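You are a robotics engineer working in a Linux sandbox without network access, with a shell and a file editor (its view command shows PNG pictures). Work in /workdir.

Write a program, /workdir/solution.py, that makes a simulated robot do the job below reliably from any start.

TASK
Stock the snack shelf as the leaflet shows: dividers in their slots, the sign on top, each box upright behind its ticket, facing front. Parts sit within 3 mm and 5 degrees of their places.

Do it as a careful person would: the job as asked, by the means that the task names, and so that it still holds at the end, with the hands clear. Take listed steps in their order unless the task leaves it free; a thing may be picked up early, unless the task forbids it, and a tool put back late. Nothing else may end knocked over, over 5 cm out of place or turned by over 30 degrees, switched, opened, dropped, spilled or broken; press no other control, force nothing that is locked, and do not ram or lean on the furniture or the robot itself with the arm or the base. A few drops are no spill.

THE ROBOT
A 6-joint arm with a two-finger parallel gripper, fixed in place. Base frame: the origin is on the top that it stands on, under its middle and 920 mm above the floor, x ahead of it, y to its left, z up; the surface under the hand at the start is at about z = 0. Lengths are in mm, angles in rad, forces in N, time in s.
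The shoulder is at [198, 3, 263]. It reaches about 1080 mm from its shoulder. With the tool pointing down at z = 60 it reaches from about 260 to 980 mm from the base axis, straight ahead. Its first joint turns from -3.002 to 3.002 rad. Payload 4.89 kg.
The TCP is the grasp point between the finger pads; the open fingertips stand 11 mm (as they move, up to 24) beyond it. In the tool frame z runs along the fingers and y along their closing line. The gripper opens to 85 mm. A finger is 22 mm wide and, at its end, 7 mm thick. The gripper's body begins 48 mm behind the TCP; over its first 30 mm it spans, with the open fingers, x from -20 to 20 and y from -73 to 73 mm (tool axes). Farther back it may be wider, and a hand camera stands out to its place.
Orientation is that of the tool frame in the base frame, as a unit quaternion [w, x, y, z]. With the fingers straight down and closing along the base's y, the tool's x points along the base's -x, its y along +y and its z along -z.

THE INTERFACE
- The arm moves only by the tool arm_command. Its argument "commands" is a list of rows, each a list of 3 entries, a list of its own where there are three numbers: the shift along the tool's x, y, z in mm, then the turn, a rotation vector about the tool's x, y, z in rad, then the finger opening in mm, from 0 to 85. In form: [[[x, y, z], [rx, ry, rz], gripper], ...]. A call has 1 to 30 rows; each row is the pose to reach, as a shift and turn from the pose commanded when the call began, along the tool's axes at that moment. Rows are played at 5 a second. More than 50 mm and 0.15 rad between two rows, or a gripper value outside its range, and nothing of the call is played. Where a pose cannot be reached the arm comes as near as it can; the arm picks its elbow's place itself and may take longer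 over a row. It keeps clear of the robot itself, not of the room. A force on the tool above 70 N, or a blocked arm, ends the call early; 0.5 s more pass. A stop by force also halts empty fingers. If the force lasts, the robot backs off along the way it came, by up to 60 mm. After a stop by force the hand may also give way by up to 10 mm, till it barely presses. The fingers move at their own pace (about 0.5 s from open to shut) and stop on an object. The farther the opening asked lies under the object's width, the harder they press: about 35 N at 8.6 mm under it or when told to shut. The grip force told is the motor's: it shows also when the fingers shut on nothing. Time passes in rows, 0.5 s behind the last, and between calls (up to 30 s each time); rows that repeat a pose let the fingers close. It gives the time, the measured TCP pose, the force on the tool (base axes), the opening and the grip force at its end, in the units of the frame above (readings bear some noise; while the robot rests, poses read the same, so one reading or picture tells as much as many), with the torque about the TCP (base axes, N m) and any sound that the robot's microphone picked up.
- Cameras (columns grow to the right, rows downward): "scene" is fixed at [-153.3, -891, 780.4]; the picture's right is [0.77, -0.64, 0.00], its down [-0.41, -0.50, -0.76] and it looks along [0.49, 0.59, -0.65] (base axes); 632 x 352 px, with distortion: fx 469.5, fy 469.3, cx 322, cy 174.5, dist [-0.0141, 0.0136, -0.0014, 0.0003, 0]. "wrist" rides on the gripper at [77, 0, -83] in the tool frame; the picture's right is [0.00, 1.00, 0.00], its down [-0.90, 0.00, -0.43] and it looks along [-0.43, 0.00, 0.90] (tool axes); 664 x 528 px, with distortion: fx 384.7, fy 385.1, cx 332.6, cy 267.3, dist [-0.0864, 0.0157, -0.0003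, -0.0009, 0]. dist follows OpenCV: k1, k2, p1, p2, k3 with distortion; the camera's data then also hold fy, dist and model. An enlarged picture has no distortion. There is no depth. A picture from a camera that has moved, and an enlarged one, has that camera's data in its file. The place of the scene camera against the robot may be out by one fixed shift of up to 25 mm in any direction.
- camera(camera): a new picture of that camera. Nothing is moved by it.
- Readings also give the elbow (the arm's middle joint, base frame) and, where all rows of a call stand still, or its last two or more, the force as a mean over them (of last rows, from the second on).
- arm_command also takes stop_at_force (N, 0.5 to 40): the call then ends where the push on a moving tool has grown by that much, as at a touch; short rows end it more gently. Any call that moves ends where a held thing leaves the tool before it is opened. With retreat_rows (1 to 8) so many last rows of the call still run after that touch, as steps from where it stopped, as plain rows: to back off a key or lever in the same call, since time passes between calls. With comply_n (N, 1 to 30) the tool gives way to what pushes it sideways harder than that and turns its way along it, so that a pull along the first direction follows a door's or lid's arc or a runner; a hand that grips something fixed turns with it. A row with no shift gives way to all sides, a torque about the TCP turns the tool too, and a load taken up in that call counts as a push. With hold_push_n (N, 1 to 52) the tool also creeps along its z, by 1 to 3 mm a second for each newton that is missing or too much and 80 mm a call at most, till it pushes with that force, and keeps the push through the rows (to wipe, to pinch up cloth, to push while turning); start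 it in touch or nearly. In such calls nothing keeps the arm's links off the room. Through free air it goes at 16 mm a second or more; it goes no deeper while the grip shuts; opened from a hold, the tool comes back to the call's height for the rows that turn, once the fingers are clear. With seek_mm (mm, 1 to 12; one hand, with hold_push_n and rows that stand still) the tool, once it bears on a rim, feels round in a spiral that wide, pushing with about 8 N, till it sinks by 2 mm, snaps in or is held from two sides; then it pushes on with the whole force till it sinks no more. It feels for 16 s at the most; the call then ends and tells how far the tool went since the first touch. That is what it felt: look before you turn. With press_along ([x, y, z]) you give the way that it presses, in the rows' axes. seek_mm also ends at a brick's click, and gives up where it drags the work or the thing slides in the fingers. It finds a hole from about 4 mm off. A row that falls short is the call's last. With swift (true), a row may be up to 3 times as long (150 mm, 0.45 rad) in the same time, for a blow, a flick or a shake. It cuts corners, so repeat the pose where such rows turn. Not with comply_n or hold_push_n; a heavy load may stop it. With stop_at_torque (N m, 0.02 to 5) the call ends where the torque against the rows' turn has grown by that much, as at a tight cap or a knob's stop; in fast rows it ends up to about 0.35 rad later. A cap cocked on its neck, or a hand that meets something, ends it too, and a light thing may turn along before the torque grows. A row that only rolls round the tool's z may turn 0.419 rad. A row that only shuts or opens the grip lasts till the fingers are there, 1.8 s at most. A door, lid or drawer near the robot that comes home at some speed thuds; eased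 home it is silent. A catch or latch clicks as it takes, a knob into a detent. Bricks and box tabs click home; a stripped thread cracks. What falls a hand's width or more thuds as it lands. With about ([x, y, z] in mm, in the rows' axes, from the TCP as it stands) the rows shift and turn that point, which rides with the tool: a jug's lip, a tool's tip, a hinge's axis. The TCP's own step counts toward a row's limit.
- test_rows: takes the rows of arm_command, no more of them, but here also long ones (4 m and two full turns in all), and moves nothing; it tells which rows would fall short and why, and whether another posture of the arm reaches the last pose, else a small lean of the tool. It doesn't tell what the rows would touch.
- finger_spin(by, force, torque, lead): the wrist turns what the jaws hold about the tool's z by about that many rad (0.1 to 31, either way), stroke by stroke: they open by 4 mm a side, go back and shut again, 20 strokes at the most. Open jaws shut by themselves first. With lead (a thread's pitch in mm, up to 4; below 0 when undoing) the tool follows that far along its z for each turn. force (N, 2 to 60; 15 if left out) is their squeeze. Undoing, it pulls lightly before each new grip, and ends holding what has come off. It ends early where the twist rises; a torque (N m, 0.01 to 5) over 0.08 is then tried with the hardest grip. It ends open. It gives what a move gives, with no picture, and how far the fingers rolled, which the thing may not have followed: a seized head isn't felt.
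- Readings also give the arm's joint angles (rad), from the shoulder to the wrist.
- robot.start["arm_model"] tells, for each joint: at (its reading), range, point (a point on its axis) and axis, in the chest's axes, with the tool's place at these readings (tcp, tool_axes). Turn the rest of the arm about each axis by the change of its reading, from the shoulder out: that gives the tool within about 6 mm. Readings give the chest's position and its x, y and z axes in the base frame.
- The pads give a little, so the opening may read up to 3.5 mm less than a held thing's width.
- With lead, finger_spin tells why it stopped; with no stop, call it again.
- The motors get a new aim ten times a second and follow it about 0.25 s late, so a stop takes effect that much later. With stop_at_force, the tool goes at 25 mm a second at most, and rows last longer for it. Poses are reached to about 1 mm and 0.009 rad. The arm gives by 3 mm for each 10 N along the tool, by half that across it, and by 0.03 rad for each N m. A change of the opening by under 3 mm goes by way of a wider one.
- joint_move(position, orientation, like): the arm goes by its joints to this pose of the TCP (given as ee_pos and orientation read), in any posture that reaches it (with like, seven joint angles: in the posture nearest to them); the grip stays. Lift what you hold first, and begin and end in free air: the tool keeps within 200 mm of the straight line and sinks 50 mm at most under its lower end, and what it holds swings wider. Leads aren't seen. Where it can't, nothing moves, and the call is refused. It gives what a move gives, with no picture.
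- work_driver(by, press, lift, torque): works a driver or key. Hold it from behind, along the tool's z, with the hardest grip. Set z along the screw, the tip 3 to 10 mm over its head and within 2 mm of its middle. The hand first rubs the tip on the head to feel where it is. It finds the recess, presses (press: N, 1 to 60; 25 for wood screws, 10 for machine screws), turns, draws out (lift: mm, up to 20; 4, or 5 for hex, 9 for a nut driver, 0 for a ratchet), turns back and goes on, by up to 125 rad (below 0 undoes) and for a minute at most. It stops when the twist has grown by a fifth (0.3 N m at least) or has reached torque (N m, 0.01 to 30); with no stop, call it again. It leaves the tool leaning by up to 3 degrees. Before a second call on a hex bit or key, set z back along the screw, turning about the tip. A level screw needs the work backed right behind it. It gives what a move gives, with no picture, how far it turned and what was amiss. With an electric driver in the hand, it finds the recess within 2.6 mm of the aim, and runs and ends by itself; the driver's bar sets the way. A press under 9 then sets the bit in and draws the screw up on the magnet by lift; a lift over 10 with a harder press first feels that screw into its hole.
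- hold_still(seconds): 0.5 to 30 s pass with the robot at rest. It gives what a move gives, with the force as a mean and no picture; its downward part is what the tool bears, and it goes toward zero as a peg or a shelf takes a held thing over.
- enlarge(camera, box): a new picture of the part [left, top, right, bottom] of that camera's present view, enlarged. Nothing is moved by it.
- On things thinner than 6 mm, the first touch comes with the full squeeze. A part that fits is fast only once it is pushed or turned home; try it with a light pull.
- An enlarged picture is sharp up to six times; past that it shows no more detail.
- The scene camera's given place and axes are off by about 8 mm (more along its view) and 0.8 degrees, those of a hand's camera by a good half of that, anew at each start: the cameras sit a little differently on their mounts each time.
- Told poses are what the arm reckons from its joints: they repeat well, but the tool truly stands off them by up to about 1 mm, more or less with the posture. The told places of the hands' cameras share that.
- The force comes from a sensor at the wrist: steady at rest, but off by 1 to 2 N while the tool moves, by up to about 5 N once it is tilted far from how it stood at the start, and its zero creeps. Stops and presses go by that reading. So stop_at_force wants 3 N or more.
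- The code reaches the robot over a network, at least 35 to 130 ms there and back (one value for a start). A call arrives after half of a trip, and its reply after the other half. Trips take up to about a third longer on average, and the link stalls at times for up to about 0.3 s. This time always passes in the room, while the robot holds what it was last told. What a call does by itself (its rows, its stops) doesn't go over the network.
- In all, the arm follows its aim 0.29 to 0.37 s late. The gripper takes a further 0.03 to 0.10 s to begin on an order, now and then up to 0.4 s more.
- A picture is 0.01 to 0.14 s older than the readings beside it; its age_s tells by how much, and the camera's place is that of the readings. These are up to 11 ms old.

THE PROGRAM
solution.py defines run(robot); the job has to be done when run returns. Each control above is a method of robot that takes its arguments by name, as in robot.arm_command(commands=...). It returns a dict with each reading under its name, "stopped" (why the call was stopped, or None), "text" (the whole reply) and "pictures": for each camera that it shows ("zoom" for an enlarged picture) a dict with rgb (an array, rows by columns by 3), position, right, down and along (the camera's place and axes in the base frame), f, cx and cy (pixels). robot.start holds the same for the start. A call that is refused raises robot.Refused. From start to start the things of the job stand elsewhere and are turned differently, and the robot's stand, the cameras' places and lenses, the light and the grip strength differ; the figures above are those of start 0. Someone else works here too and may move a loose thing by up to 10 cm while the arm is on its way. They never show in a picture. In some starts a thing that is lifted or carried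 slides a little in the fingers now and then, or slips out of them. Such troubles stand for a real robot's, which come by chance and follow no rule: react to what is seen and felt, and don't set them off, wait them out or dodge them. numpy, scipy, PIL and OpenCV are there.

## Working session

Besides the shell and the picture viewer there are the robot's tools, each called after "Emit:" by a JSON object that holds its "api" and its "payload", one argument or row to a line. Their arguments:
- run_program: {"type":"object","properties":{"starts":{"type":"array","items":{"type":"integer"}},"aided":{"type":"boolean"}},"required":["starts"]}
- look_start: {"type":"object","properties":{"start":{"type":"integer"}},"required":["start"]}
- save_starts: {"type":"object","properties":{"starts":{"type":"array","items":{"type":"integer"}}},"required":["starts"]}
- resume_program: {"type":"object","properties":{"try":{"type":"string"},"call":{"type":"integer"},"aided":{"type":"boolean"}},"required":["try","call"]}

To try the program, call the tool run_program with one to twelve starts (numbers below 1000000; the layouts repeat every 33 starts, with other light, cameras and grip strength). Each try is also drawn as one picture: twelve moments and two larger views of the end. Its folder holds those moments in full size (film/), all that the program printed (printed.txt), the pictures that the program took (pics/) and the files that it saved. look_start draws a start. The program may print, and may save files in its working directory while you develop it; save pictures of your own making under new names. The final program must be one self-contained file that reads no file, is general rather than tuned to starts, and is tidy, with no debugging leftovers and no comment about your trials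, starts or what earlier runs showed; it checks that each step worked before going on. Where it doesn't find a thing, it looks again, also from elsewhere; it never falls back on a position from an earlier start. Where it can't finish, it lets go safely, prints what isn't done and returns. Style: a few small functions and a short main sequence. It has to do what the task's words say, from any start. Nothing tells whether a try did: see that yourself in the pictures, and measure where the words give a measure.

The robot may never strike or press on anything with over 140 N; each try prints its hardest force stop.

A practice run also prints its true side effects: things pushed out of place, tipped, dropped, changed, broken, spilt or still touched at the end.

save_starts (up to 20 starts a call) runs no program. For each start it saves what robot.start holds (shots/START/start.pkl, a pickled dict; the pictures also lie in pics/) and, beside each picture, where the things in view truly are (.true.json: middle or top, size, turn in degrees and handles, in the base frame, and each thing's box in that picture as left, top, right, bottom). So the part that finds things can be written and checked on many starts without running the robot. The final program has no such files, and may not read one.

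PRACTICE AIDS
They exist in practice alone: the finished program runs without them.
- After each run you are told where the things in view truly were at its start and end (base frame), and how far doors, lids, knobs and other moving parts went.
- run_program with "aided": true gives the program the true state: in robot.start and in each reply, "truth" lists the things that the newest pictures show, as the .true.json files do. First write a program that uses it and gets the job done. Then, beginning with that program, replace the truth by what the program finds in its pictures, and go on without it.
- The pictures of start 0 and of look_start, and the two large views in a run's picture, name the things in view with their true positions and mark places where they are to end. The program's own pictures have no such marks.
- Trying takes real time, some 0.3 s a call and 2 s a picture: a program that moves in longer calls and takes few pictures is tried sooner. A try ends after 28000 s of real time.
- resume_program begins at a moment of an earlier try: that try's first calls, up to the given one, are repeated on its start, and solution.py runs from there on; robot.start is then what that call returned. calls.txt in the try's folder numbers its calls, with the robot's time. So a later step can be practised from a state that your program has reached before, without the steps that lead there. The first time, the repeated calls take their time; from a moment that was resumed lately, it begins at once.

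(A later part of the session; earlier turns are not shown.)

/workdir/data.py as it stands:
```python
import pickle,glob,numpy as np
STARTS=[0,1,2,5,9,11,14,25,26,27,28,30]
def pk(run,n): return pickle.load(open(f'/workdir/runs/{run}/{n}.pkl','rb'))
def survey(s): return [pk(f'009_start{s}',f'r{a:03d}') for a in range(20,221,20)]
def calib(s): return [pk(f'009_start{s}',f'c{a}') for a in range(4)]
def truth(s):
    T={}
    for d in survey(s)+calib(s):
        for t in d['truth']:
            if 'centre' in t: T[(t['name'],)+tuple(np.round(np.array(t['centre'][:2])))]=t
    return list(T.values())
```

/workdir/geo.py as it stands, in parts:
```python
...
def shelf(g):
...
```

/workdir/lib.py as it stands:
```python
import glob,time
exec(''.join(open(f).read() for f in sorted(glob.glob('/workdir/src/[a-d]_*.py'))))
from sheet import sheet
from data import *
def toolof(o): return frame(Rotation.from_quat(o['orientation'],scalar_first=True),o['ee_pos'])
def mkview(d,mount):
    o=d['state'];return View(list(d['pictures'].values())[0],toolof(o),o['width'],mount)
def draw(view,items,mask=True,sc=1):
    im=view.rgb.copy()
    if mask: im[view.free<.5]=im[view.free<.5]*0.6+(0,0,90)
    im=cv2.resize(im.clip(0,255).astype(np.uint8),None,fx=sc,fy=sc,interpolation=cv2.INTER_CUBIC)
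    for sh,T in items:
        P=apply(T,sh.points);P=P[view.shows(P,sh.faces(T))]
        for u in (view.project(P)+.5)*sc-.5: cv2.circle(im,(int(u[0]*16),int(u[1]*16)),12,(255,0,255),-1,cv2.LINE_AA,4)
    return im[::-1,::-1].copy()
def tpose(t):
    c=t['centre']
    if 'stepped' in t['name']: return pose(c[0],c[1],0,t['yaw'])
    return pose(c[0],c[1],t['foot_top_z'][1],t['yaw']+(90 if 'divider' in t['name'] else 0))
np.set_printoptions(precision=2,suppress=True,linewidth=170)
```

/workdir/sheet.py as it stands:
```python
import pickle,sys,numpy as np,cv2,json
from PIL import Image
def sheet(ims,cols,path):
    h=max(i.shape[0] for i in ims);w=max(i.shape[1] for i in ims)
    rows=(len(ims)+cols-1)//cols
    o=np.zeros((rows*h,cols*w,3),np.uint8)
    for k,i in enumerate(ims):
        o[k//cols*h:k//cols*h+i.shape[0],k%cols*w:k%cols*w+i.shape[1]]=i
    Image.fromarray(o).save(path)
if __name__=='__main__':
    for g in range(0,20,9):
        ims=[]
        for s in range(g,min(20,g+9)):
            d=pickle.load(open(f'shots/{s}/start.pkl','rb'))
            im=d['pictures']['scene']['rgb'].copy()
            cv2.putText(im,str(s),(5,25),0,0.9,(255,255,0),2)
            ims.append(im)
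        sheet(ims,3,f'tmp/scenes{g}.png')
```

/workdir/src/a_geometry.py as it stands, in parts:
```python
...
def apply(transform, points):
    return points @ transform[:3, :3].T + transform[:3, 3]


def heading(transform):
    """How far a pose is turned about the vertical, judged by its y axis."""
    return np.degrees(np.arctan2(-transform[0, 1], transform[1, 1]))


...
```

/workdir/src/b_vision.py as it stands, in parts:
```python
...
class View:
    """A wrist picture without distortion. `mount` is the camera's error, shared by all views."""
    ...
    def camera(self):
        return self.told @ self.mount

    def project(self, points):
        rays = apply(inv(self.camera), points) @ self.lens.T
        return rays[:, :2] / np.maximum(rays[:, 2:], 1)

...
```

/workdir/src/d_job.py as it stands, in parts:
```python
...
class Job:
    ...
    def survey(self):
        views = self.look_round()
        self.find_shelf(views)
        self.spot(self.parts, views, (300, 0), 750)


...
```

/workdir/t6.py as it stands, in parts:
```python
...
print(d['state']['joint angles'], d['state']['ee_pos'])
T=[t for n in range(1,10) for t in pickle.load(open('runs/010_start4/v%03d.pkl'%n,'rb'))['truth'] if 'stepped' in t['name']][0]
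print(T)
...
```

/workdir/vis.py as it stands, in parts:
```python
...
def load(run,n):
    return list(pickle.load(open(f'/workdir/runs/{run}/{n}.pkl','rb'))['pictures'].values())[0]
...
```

View /workdir/runs/013_start5/film.png

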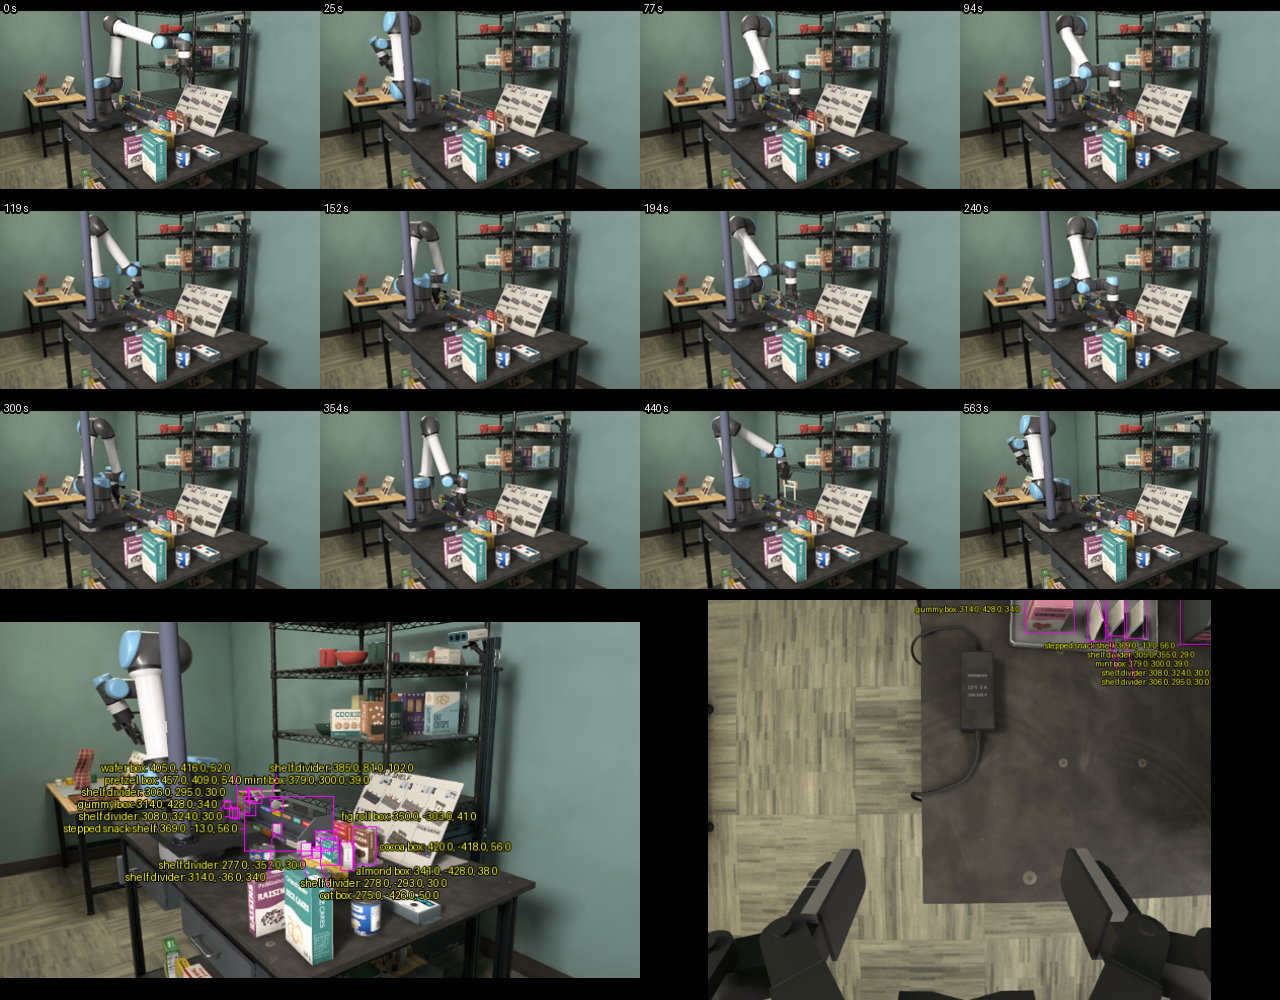

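```bash
cd /workdir && cat >> lib.py <<'E'
import pickle as _pickle
def rv(run,n):
    """view n of a run -> (View, record)"""
    d=_pickle.load(open(glob.glob(f'/workdir/runs/{run}*')[0]+'/v%03d.pkl'%n,'rb'))
    p=dict(d['pic']);p['rgb']=cv2.imdecode(p['png'],1);d['tool']=toolof(d['state']);d['rgb']=p['rgb']
    return View(p,d['tool'],d['state']['width'],d['job']['mount']),d
def rjob(d):
    class R: pass
    r=R();r.start=d['state'];job=Job(r);s=d['job'];job.arm.mount[:]=s['mount'];job.shelf.at=s['shelf'];job.held=s['held']
    for p,a,dn in zip(job.parts,s['parts'],s['done']):
        p.at,p.done=a,dn
        if p.name==s['load']: job.load=p
    return job
def grid(ims,cols,out='/workdir/tmp/a.png',sc=1):
    ims=[cv2.resize(i,None,fx=sc,fy=sc,interpolation=cv2.INTER_AREA if sc<1 else cv2.INTER_CUBIC) for i in ims]
    ims+=[ims[0]*0]*(-len(ims)%cols)
    cv2.imwrite(out,np.vstack([np.hstack(ims[i:i+cols]) for i in range(0,len(ims),cols)])[...,::-1])
def show(run,ns,cols=3,sc=1,box=None):
    ims=[]
    for n in ns:
        im=rv(run,n)[1]['rgb'][::-1,::-1].copy()
        if box: im=im[box[1]:box[3],box[0]:box[2]].copy()
        cv2.putText(im,str(n),(4,18),0,.6,(255,255,0),2);ims.append(im)
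    grid(ims,cols,sc=sc)
E
grep -n "" runs/013_start5/log.txt | sed -n '30,66p' | grep arm_c | cut -c1-170; grep -n "" runs/013_start5/log.txt | sed -n '/== sign/,$p' | cut -c1-190 | head -80; python -c "
from lib import *
show('013_start5',[14,15,16,19,20,23],3,.9)"
```

```text
32:   #41 arm_c n=15 t=74 [278.1, -318.6, 145.9] F [0.4, 1.0, -0.4] w 59.9 0.0  
36:   #43 arm_c n=5 t=76 [278.7, -318.2, 98.3] F [0.7, 0.5, 0.3] w 18.5 0.1  
37:   #44 arm_c n=10 t=79 [278.9, -319.1, 53.5] F [-0.1, 0.1, -0.2] w 18.5 0.1  
38:   #45 arm_c n=3 t=81 [278.9, -318.8, 53.4] F [-0.1, 1.8, 0.1] w 3.9 22.9  
39:   #46 arm_c n=6 t=83 [278.7, -318.4, 88.5] F [0.2, 0.5, -1.3] w 3.9 23.0  
46:   #48 arm_c n=11 t=86 [278.8, -318.7, 64.7] F [0.4, 0.1, 0.7] w 3.9 23.5 stopped in row 11: the force on the tool changed by as much as was asked; the commanded pose 
47:   #49 arm_c n=3 t=87 [278.8, -318.7, 64.7] F [0.5, 0.2, -0.3] w 14.0 0.1  
48:   #50 arm_c n=5 t=89 [278.4, -318.6, 95.3] F [-0.1, 0.0, -1.3] w 14.0 0.2  
49:   #51 arm_c n=2 t=90 [278.4, -318.4, 134.7] F [0.2, 0.3, -0.8] w 14.0 0.0  
50:   #52 arm_c n=3 t=92 [278.4, -318.4, 134.6] F [0.1, 0.8, -1.1] w 60.8 0.1  
53:   #54 arm_c n=3 t=94 [279.2, -318.8, 146.2] F [0.6, 0.5, -0.6] w 60.8 0.0  
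57:   #57 arm_c n=2 t=96 [292.3, -319.6, 146.0] F [0.2, 0.2, -0.7] w 60.8 0.0  
61:   #60 arm_c n=2 t=98 [281.8, -319.9, 146.0] F [0.6, 0.8, -0.7] w 60.8 0.0  
64:   #62 arm_c n=5 t=100 [277.9, -319.9, 98.9] F [0.1, 0.2, 0.0] w 18.5 0.1  
65:   #63 arm_c n=11 t=102 [279.1, -320.1, 52.8] F [0.1, 0.4, -0.2] w 18.5 0.0  
66:   #64 arm_c n=3 t=104 [279.0, -319.7, 52.7] F [0.2, 2.5, -0.1] w 3.9 23.2  
357:== sign (514.8 348.5 149.3 | -93.5) real 666 cpu 59
358:  plan flip False lean 0 pick [ 38.3   0.    9.1   0.  -20.    0. ] at (514.8 348.5 149.3 | -93.5)
359:   #250 arm_c n=18 t=406 [517.4, 386.3, 210.6] F [0.7, 0.7, 0.1] w 60.5 0.0  
360:   #251 view 49
361:     fit sightings [-2.5 -0.1  0.  -0.   0.   0.2] support 0.95 (513.2 347.5 149.3 | 86.7)
362:     fit sightings [ 2.5  0.1  0.   0.  -0.   0.2] support 0.95 (513.2 347.5 149.3 | -93.3)
363:  plan flip False lean 0 pick [ 38.3   0.    9.1   0.  -20.    0. ] at (513.2 347.5 149.3 | 86.7)
364:   #253 arm_c n=24 t=413 [511.6, 315.6, 209.7] F [0.4, 0.7, -0.8] w 60.5 0.0  
365:   #254 arm_c n=3 t=414 [511.3, 308.7, 210.7] F [-0.4, 1.1, -0.3] w 60.5 0.1  
366:   #255 view 50
367:     fit sightings [-2.1  0.1 -0.   0.   0.   0.1] support 0.84 (511.9 339.2 149.3 | -93.2)
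368:     fit sightings [ 2.1 -0.1 -0.  -0.  -0.   0.1] support 0.84 (511.9 339.2 149.3 | 86.8)
369:     fit sightings [-0.1 -0.4 -0.  -0.  -0.  -0. ] support 0.93 (512.8 355.2 149.2 | -93.3)
370:     fit sightings [ 0.1  0.4 -0.   0.   0.  -0. ] support 0.93 (512.8 355.2 149.2 | 86.7)
371:  plan flip False lean 0 pick [ 38.3   0.    9.1   0.  -20.    0. ] at (512.8 355.2 149.2 | 86.7)
372:   #257 arm_c n=2 t=417 [510.6, 317.8, 209.8] F [0.1, 0.0, -0.2] w 60.5 0.2  
373:   #258 view 51
374:     fit sightings [ 0.2 -0.1  0.   0.   0.   0.1] support 0.95 (512.7 349.0 149.2 | -93.2)
375:     fit sightings [-0.2  0.1  0.  -0.  -0.   0.1] support 0.95 (512.7 349.0 149.2 | 86.8)
376:  plan flip False lean 0 pick [ 38.3   0.    9.1   0.  -20.    0. ] at (512.7 349.0 149.2 | -93.2)
377:   #260 arm_c n=24 t=425 [514.1, 381.3, 210.5] F [0.3, 0.0, -0.2] w 60.5 0.2  
378:   #261 arm_c n=3 t=426 [515.2, 387.0, 210.1] F [0.8, 0.5, 0.3] w 60.5 0.1  
379:   #262 view 52
380:     fit sightings [ 1.6  0.1 -0.   0.   0.  -0. ] support 0.87 (514.2 361.0 149.2 | 86.7)
381:     fit sightings [-1.6 -0.1 -0.  -0.  -0.  -0. ] support 0.87 (514.2 361.1 149.2 | -93.3)
382:     fit sightings [ 3.7 -0.3 -0.   0.  -0.  -0.1] support 0.95 (513.2 343.6 149.2 | 86.7)
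383:     fit sightings [-3.7  0.3 -0.  -0.   0.  -0.1] support 0.95 (513.2 343.6 149.2 | -93.3)
384:   #263 arm_c n=4 t=429 [515.5, 382.0, 185.5] F [0.8, 0.8, 0.4] w 17.9 0.0  
385:   #264 arm_c n=11 t=432 [515.4, 382.1, 139.6] F [0.6, 1.0, 1.0] w 17.9 0.1  
386:   #265 arm_c n=3 t=434 [515.5, 382.1, 139.7] F [0.7, 1.4, 0.5] w 3.9 23.2  
387:   #266 arm_c n=6 t=436 [514.6, 382.1, 175.1] F [0.7, 0.2, -1.1] w 3.9 22.8  
388:   #267 view 53
389:     fit check_hold [-0.5  0.4 -3.8  0.   0.6 -0. ] support 0.86 (512.8 344.3 180.2 | -93.5)
390:     fit check_hold [-0.1  0.4  0.6  0.   0.5 -0. ] support 0.86 (512.8 343.9 177.6 | -93.5)
391:     fit check_hold [ 0.3  0.5  6.  -0.   0.5 -0. ] support 0.87 (512.7 343.5 176.0 | -93.5)
392:   #269 arm_c n=15 t=440 [438.6, 27.6, 272.6] F [0.6, 1.3, -0.7] w 3.9 22.9  
393:   #270 view 54
394:     fit check_hold [-0.2 -0.3  1.5 -0.  -0.   0. ] support 0.88 (439.1 -10.8 275.9 | -89.5)
395:     fit check_hold [ 0.1 -0.2  3.6 -0.  -0.6  0. ] support 0.87 (439.1 -11.2 271.0 | -89.5)
396:     fit check_hold [-0.2 -0.2  3.2 -0.   0.9  0. ] support 0.73 (439.2 -10.9 263.6 | -89.5)
397:     fit track_shelf [ 0.4 -0.5 -0.1  0.   0.  -0.1] support 0.80 (368.6 -13.0 0.5 | -89.4)
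398:   #271 arm_c n=2 t=441 [437.1, 25.6, 272.0] F [1.0, 1.2, -0.6] w 3.9 22.8  
399:   #272 arm_c n=24 t=444 [438.2, 26.1, 247.4] F [0.8, 1.0, 1.0] w 3.9 23.1 stopped in row 13: the force on the tool changed by as much as was asked; the commanded pose now lies on the ro
400:   #274 arm_c n=3 t=446 [437.2, 27.1, 269.8] F [1.1, 0.8, -1.1] w 3.9 23.4  
401:   #275 view 55
402:     fit check_hold [-0.2  0.1  0.9  0.   0.  -0. ] support 0.85 (437.8 -11.1 273.9 | -89.5)
403:     fit check_hold [ 0.   0.   3.5 -0.   2.  -0. ] support 0.90 (437.7 -11.4 269.5 | -89.5)
404:     fit check_hold [-0.3  0.1  2.2 -0.   2.1  0. ] support 0.72 (437.9 -11.1 261.3 | -89.5)
405:     fit track_shelf [ 0.5 -0.5  0.  -0.  -0.  -0.1] support 0.80 (368.6 -13.1 0.7 | -89.4)
406:   #276 arm_c n=3 t=447 [438.1, 26.4, 269.5] F [0.5, 1.2, -0.6] w 3.9 23.0  
407:   #277 arm_c n=24 t=450 [437.5, 25.9, 248.4] F [0.7, 0.8, 0.6] w 3.9 23.1 stopped in row 13: the force on the tool changed by as much as was asked; the commanded pose now lies on the ro
408:   #279 arm_c n=3 t=452 [436.7, 26.4, 271.6] F [1.1, 0.4, -1.2] w 3.9 22.8  
409:   #280 view 56
410:     fit check_hold [-0.1  0.   0.6 -0.   0.4 -0. ] support 0.84 (437.6 -12.0 273.1 | -89.0)
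411:     fit check_hold [-0.3  0.3  0.4  0.1  1.6  0. ] support 0.80 (437.8 -11.8 265.9 | -89.0)
412:     fit check_hold [-0.   0.3  2.   0.1  1.  -0. ] support 0.81 (437.9 -12.1 260.5 | -89.0)
413:     fit track_shelf [ 0.3 -0.3 -0.   0.  -0.  -0.1] support 0.82 (368.8 -12.9 0.6 | -89.4)
414:   #281 arm_c n=2 t=453 [438.3, 26.6, 271.3] F [0.8, 0.8, -0.7] w 3.9 22.9  
415:   #282 arm_c n=24 t=456 [437.7, 25.4, 248.3] F [0.5, 1.1, 1.1] w 3.9 23.3 stopped in row 14: the force on the tool changed by as much as was asked; the commanded pose now lies on the ro
416:   #284 arm_c n=3 t=458 [437.6, 27.0, 271.0] F [0.6, 0.3, -0.6] w 3.9 23.3  
417:   #285 view 57
418:     fit check_hold [-0.2 -0.   0.6 -0.   0.4  0. ] support 0.89 (438.2 -11.1 273.6 | -89.5)
419:     fit check_hold [-0.3  0.1  3.2 -0.1  2.   0.1] support 0.91 (438.3 -11.0 269.1 | -89.4)
420:     fit check_hold [-0.3 -0.   2.9 -0.1  0.9  0. ] support 0.84 (438.2 -11.2 261.9 | -89.4)
421:     fit track_shelf [ 0.2 -0.6 -0.1  0.   0.  -0.1] support 0.80 (368.5 -12.8 0.5 | -89.4)
422:   #286 arm_c n=2 t=459 [436.8, 26.5, 270.6] F [0.5, 1.1, -0.5] w 3.9 23.3  
423:   #287 arm_c n=24 t=462 [437.9, 25.7, 249.8] F [0.6, 1.2, 1.3] w 3.9 23.1 stopped in row 13: the force on the tool changed by as much as was asked; the commanded pose now lies on the ro
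424:!! TROUBLE sign it does not go in
425:   #289 arm_c n=15 t=466 [513.0, 382.6, 201.1] F [1.0, 1.1, 0.2] w 3.9 23.8  
426:   #290 arm_c n=22 t=470 [514.1, 382.0, 166.2] F [0.9, 0.6, 1.2] w 3.9 23.4 stopped in row 14: the force on the tool changed by as much as was asked; the commanded pose now lies on the r
427:   #291 arm_c n=3 t=471 [514.1, 382.0, 166.2] F [0.8, 0.8, 0.4] w 14.0 0.2  
428:   #292 arm_c n=5 t=473 [514.6, 381.2, 196.2] F [1.0, 1.3, -0.4] w 14.0 0.1  
429:   #293 arm_c n=2 t=474 [514.6, 381.7, 236.4] F [0.6, 0.8, -0.6] w 14.0 0.0  
430:   #294 arm_c n=3 t=476 [514.6, 381.7, 236.2] F [0.9, 0.9, -0.4] w 60.8 0.1  
431:== sign (513.2 343.6 149.2 | -93.3) real 793 cpu 66
432:  plan flip False lean 0 pick [ 38.3   0.    9.1   0.  -20.    0. ] at (513.2 343.6 149.2 | -93.3)
433:   #296 arm_c n=2 t=477 [515.2, 382.2, 210.2] F [0.6, 0.8, 0.6] w 60.8 0.0  
434:   #297 view 58
435:     fit sightings [ 5.  -0.8  0.  -0.  -0.   5.5] support 0.27 (496.5 333.6 149.3 | 172.4)
436:     fit sightings [-5.   0.8  0.   0.   0.   5.6] support 0.27 (496.5 333.6 149.3 | -7.6)
```

View /workdir/tmp/a.png

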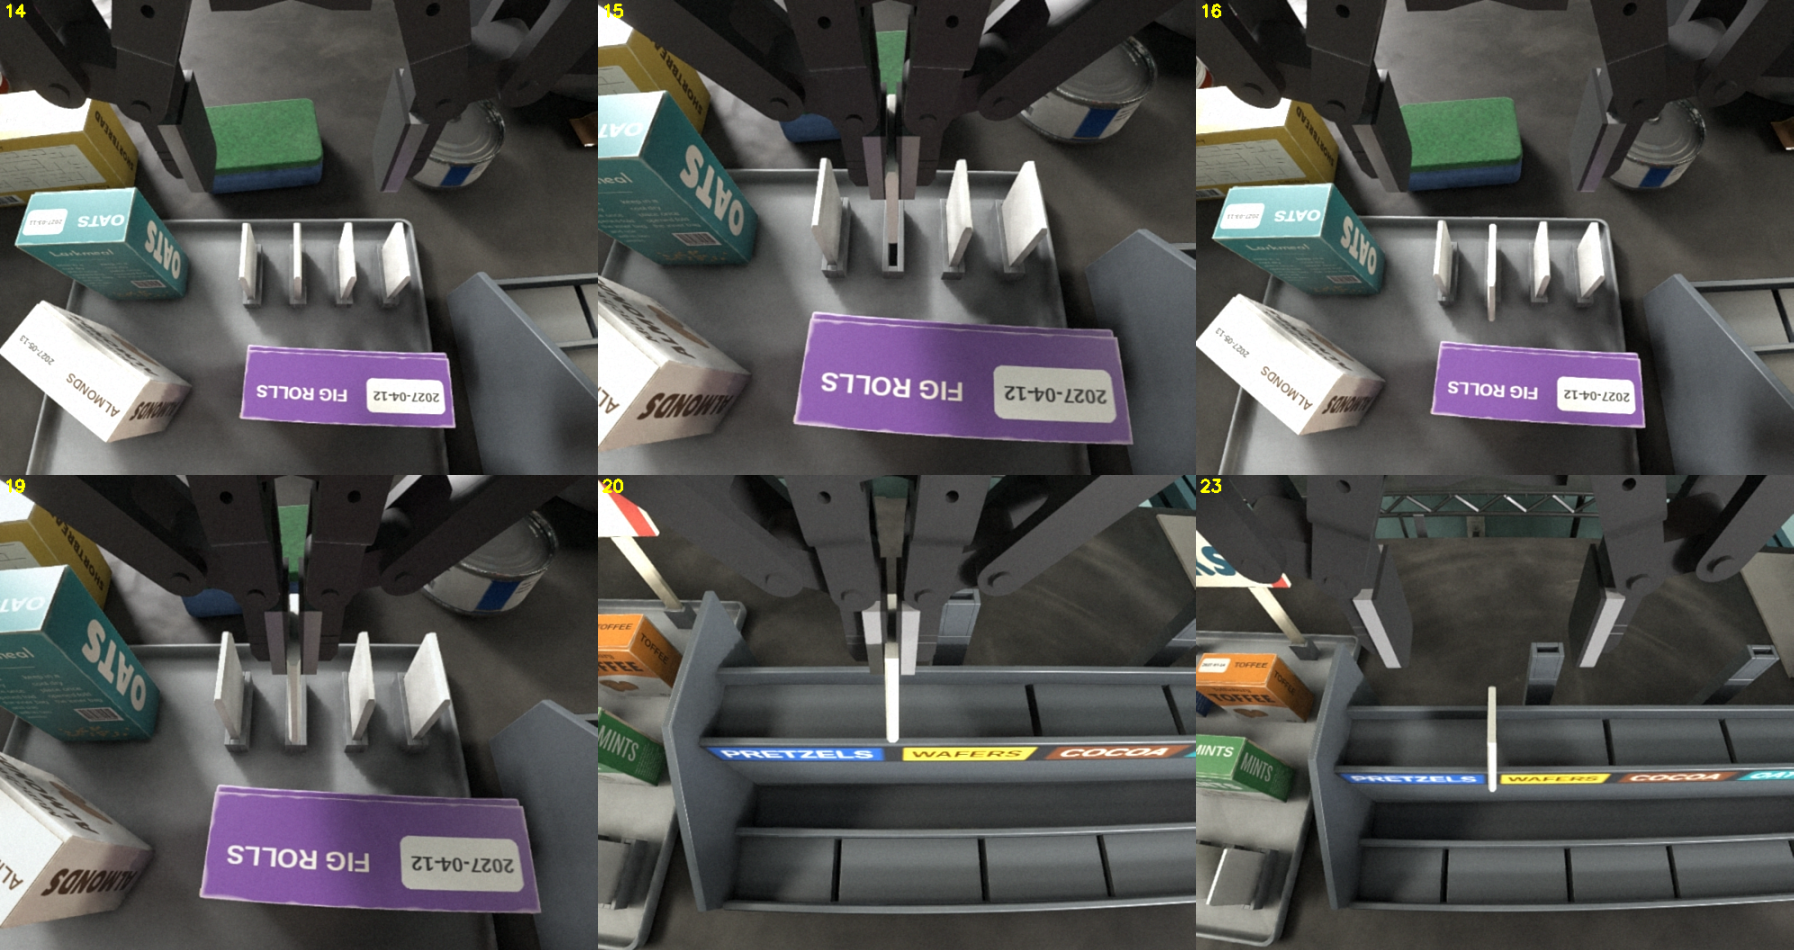

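```bash
cd /workdir && python -c "
from lib import *
ims=[]
for n in [49,50,52,53,54,55]:
    v,d=rv('013_start5',n);j=rjob(d);s=j.parts[8]
    T=d['tool']@j.held if j.load else s.at
    ims.append(draw(v,[(s.shape,T)]+([(j.shelf.shape,j.shelf.at)] if n==55 else []),False))
    print(n,[ (t['centre'],t['yaw'],t['tilt']) for t in d['truth'] if 'sign' in t['name']],T[:3,3])
grid(ims,3,sc=.9)"
```

```text
49 [] [514.78 348.51 149.26]
50 [] [513.19 347.54 149.28]
52 [] [512.66 348.96 149.24]
53 [] [512.36 343.79 184.02]
54 [] [439.39 -11.05 274.36]
55 [] [437.72 -11.35 273.03]
```

View /workdir/tmp/a.png

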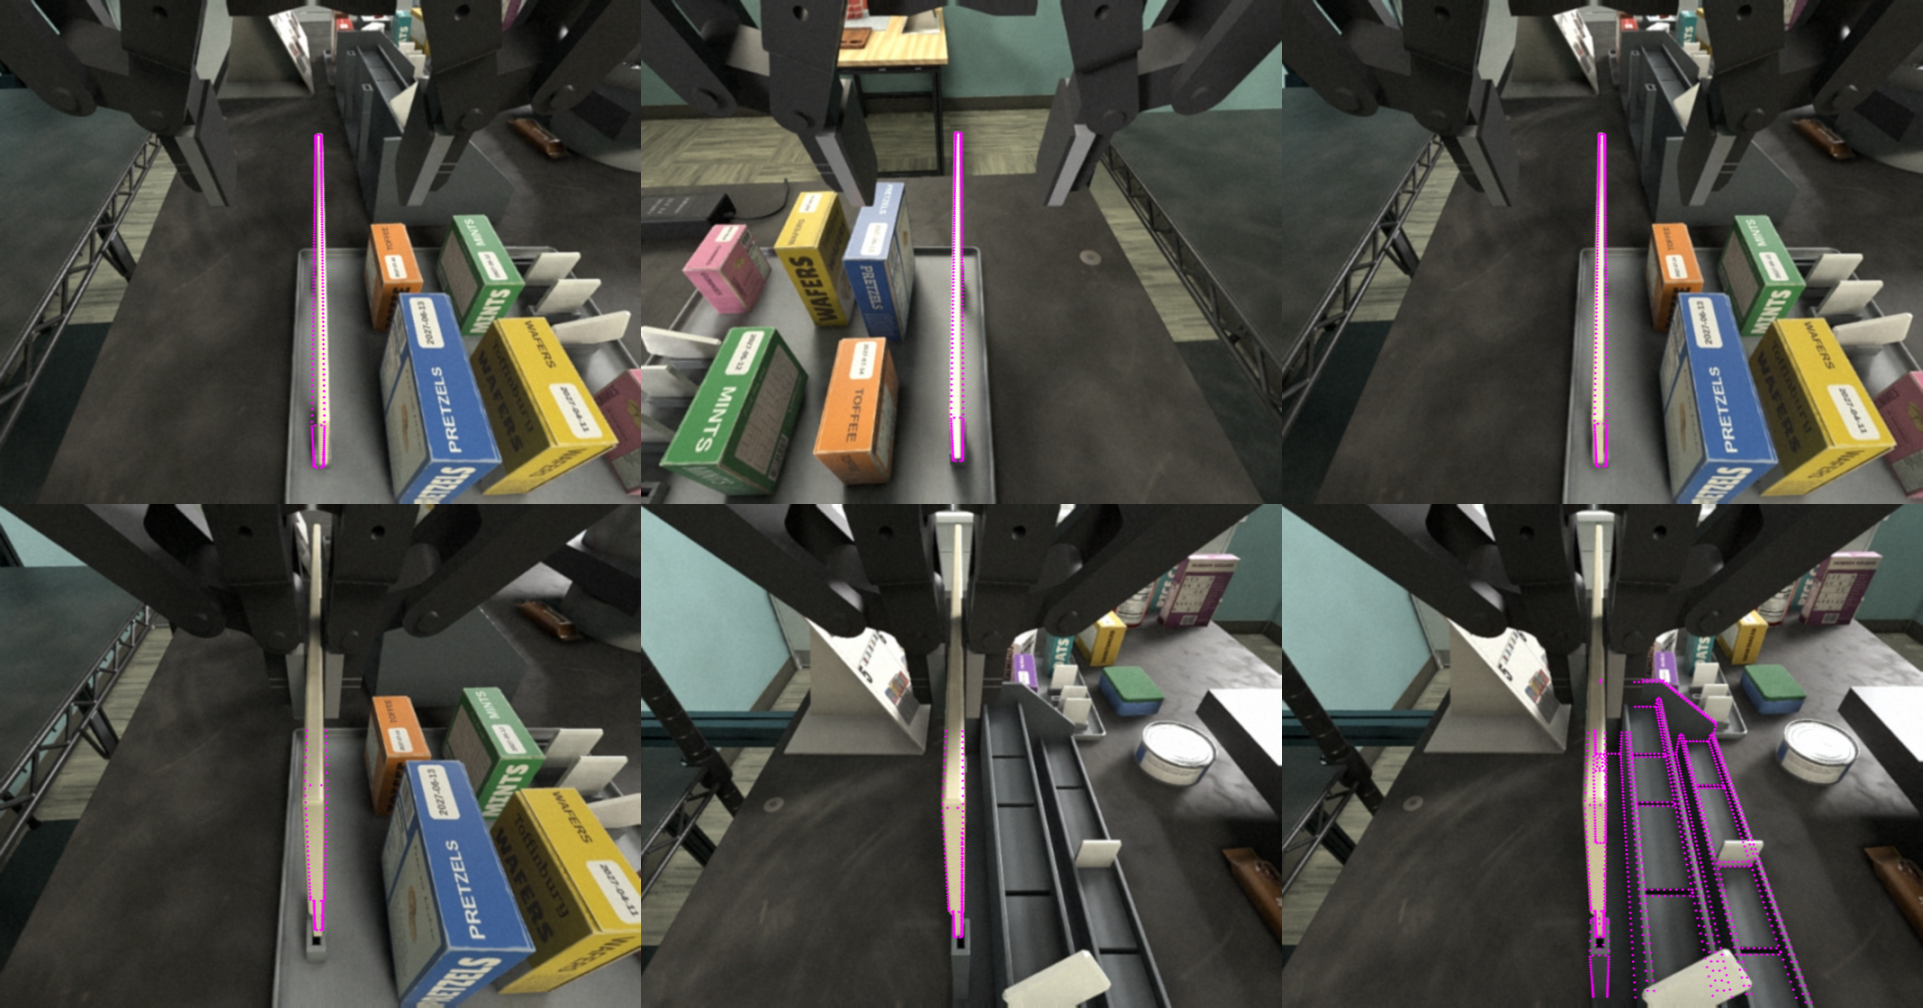

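```bash
cd /workdir && python -c "
from lib import *
ims=[]
for s in STARTS:
    S,P=_pickle.load(open(f'tmp/world{s}.pkl','rb')) if 0 else __import__('pickle').load(open(f'tmp/world{s}.pkl','rb'))
    T=P[8];print(s,T[:3,3],heading(T),heading(S))
    best=None
    for d in survey(s)+calib(s):
        v=mkview(d,np.eye(4));c=apply(inv(T),v.camera[:3,3]);px=v.project(apply(T,np.array([[0,0,-25.]])))[0]
        if 60<px[0]<650 and 60<px[1]<500 and (best is None or c[1]/norm(c)>best[0]): best=(c[1]/norm(c),v,px)
    if best and best[0]>0.05:
        x,y=best[2].astype(int);im=cv2.copyMakeBorder(best[1].rgb.clip(0,255).astype(np.uint8),150,150,150,150,0)[y:y+300,x:x+300].copy();ims.append(im);print('  back',best[0])
if ims: grid(ims,4)
"
```

```text
0 [498.47 175.42 149.34] -95.81872793565613 85.90844155063232
1 [135.36 563.32 148.72] -41.983884959850265 -49.41118129648381
2 [494.22 422.73 148.9 ] -89.3680830190864 -90.48590826602438
5 [514.87 348.88 149.2 ] -93.47096458739152 -89.30763639115412
9 [436.16 411.3  148.82] -87.28120285634171 -88.59842984210883
11 [482.32 375.75 148.97] -97.81471259568333 -82.65779362422016
14 [474.82 374.18 148.75] -93.77528856377265 -85.00650771970615
25 [502.69 190.76 148.95] -96.21293711279678 -89.4433005382829
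26 [145.07 546.57 148.95] -49.26211074427011 -50.537506938494815
27 [459.74 368.23 149.01] -79.32816105004852 -82.78730696977966
28 [441.07 393.86 149.23] -95.44475809483987 -89.01513454594533
30 [488.5  405.31 148.89] -88.52359346212278 -88.80041115111011
```

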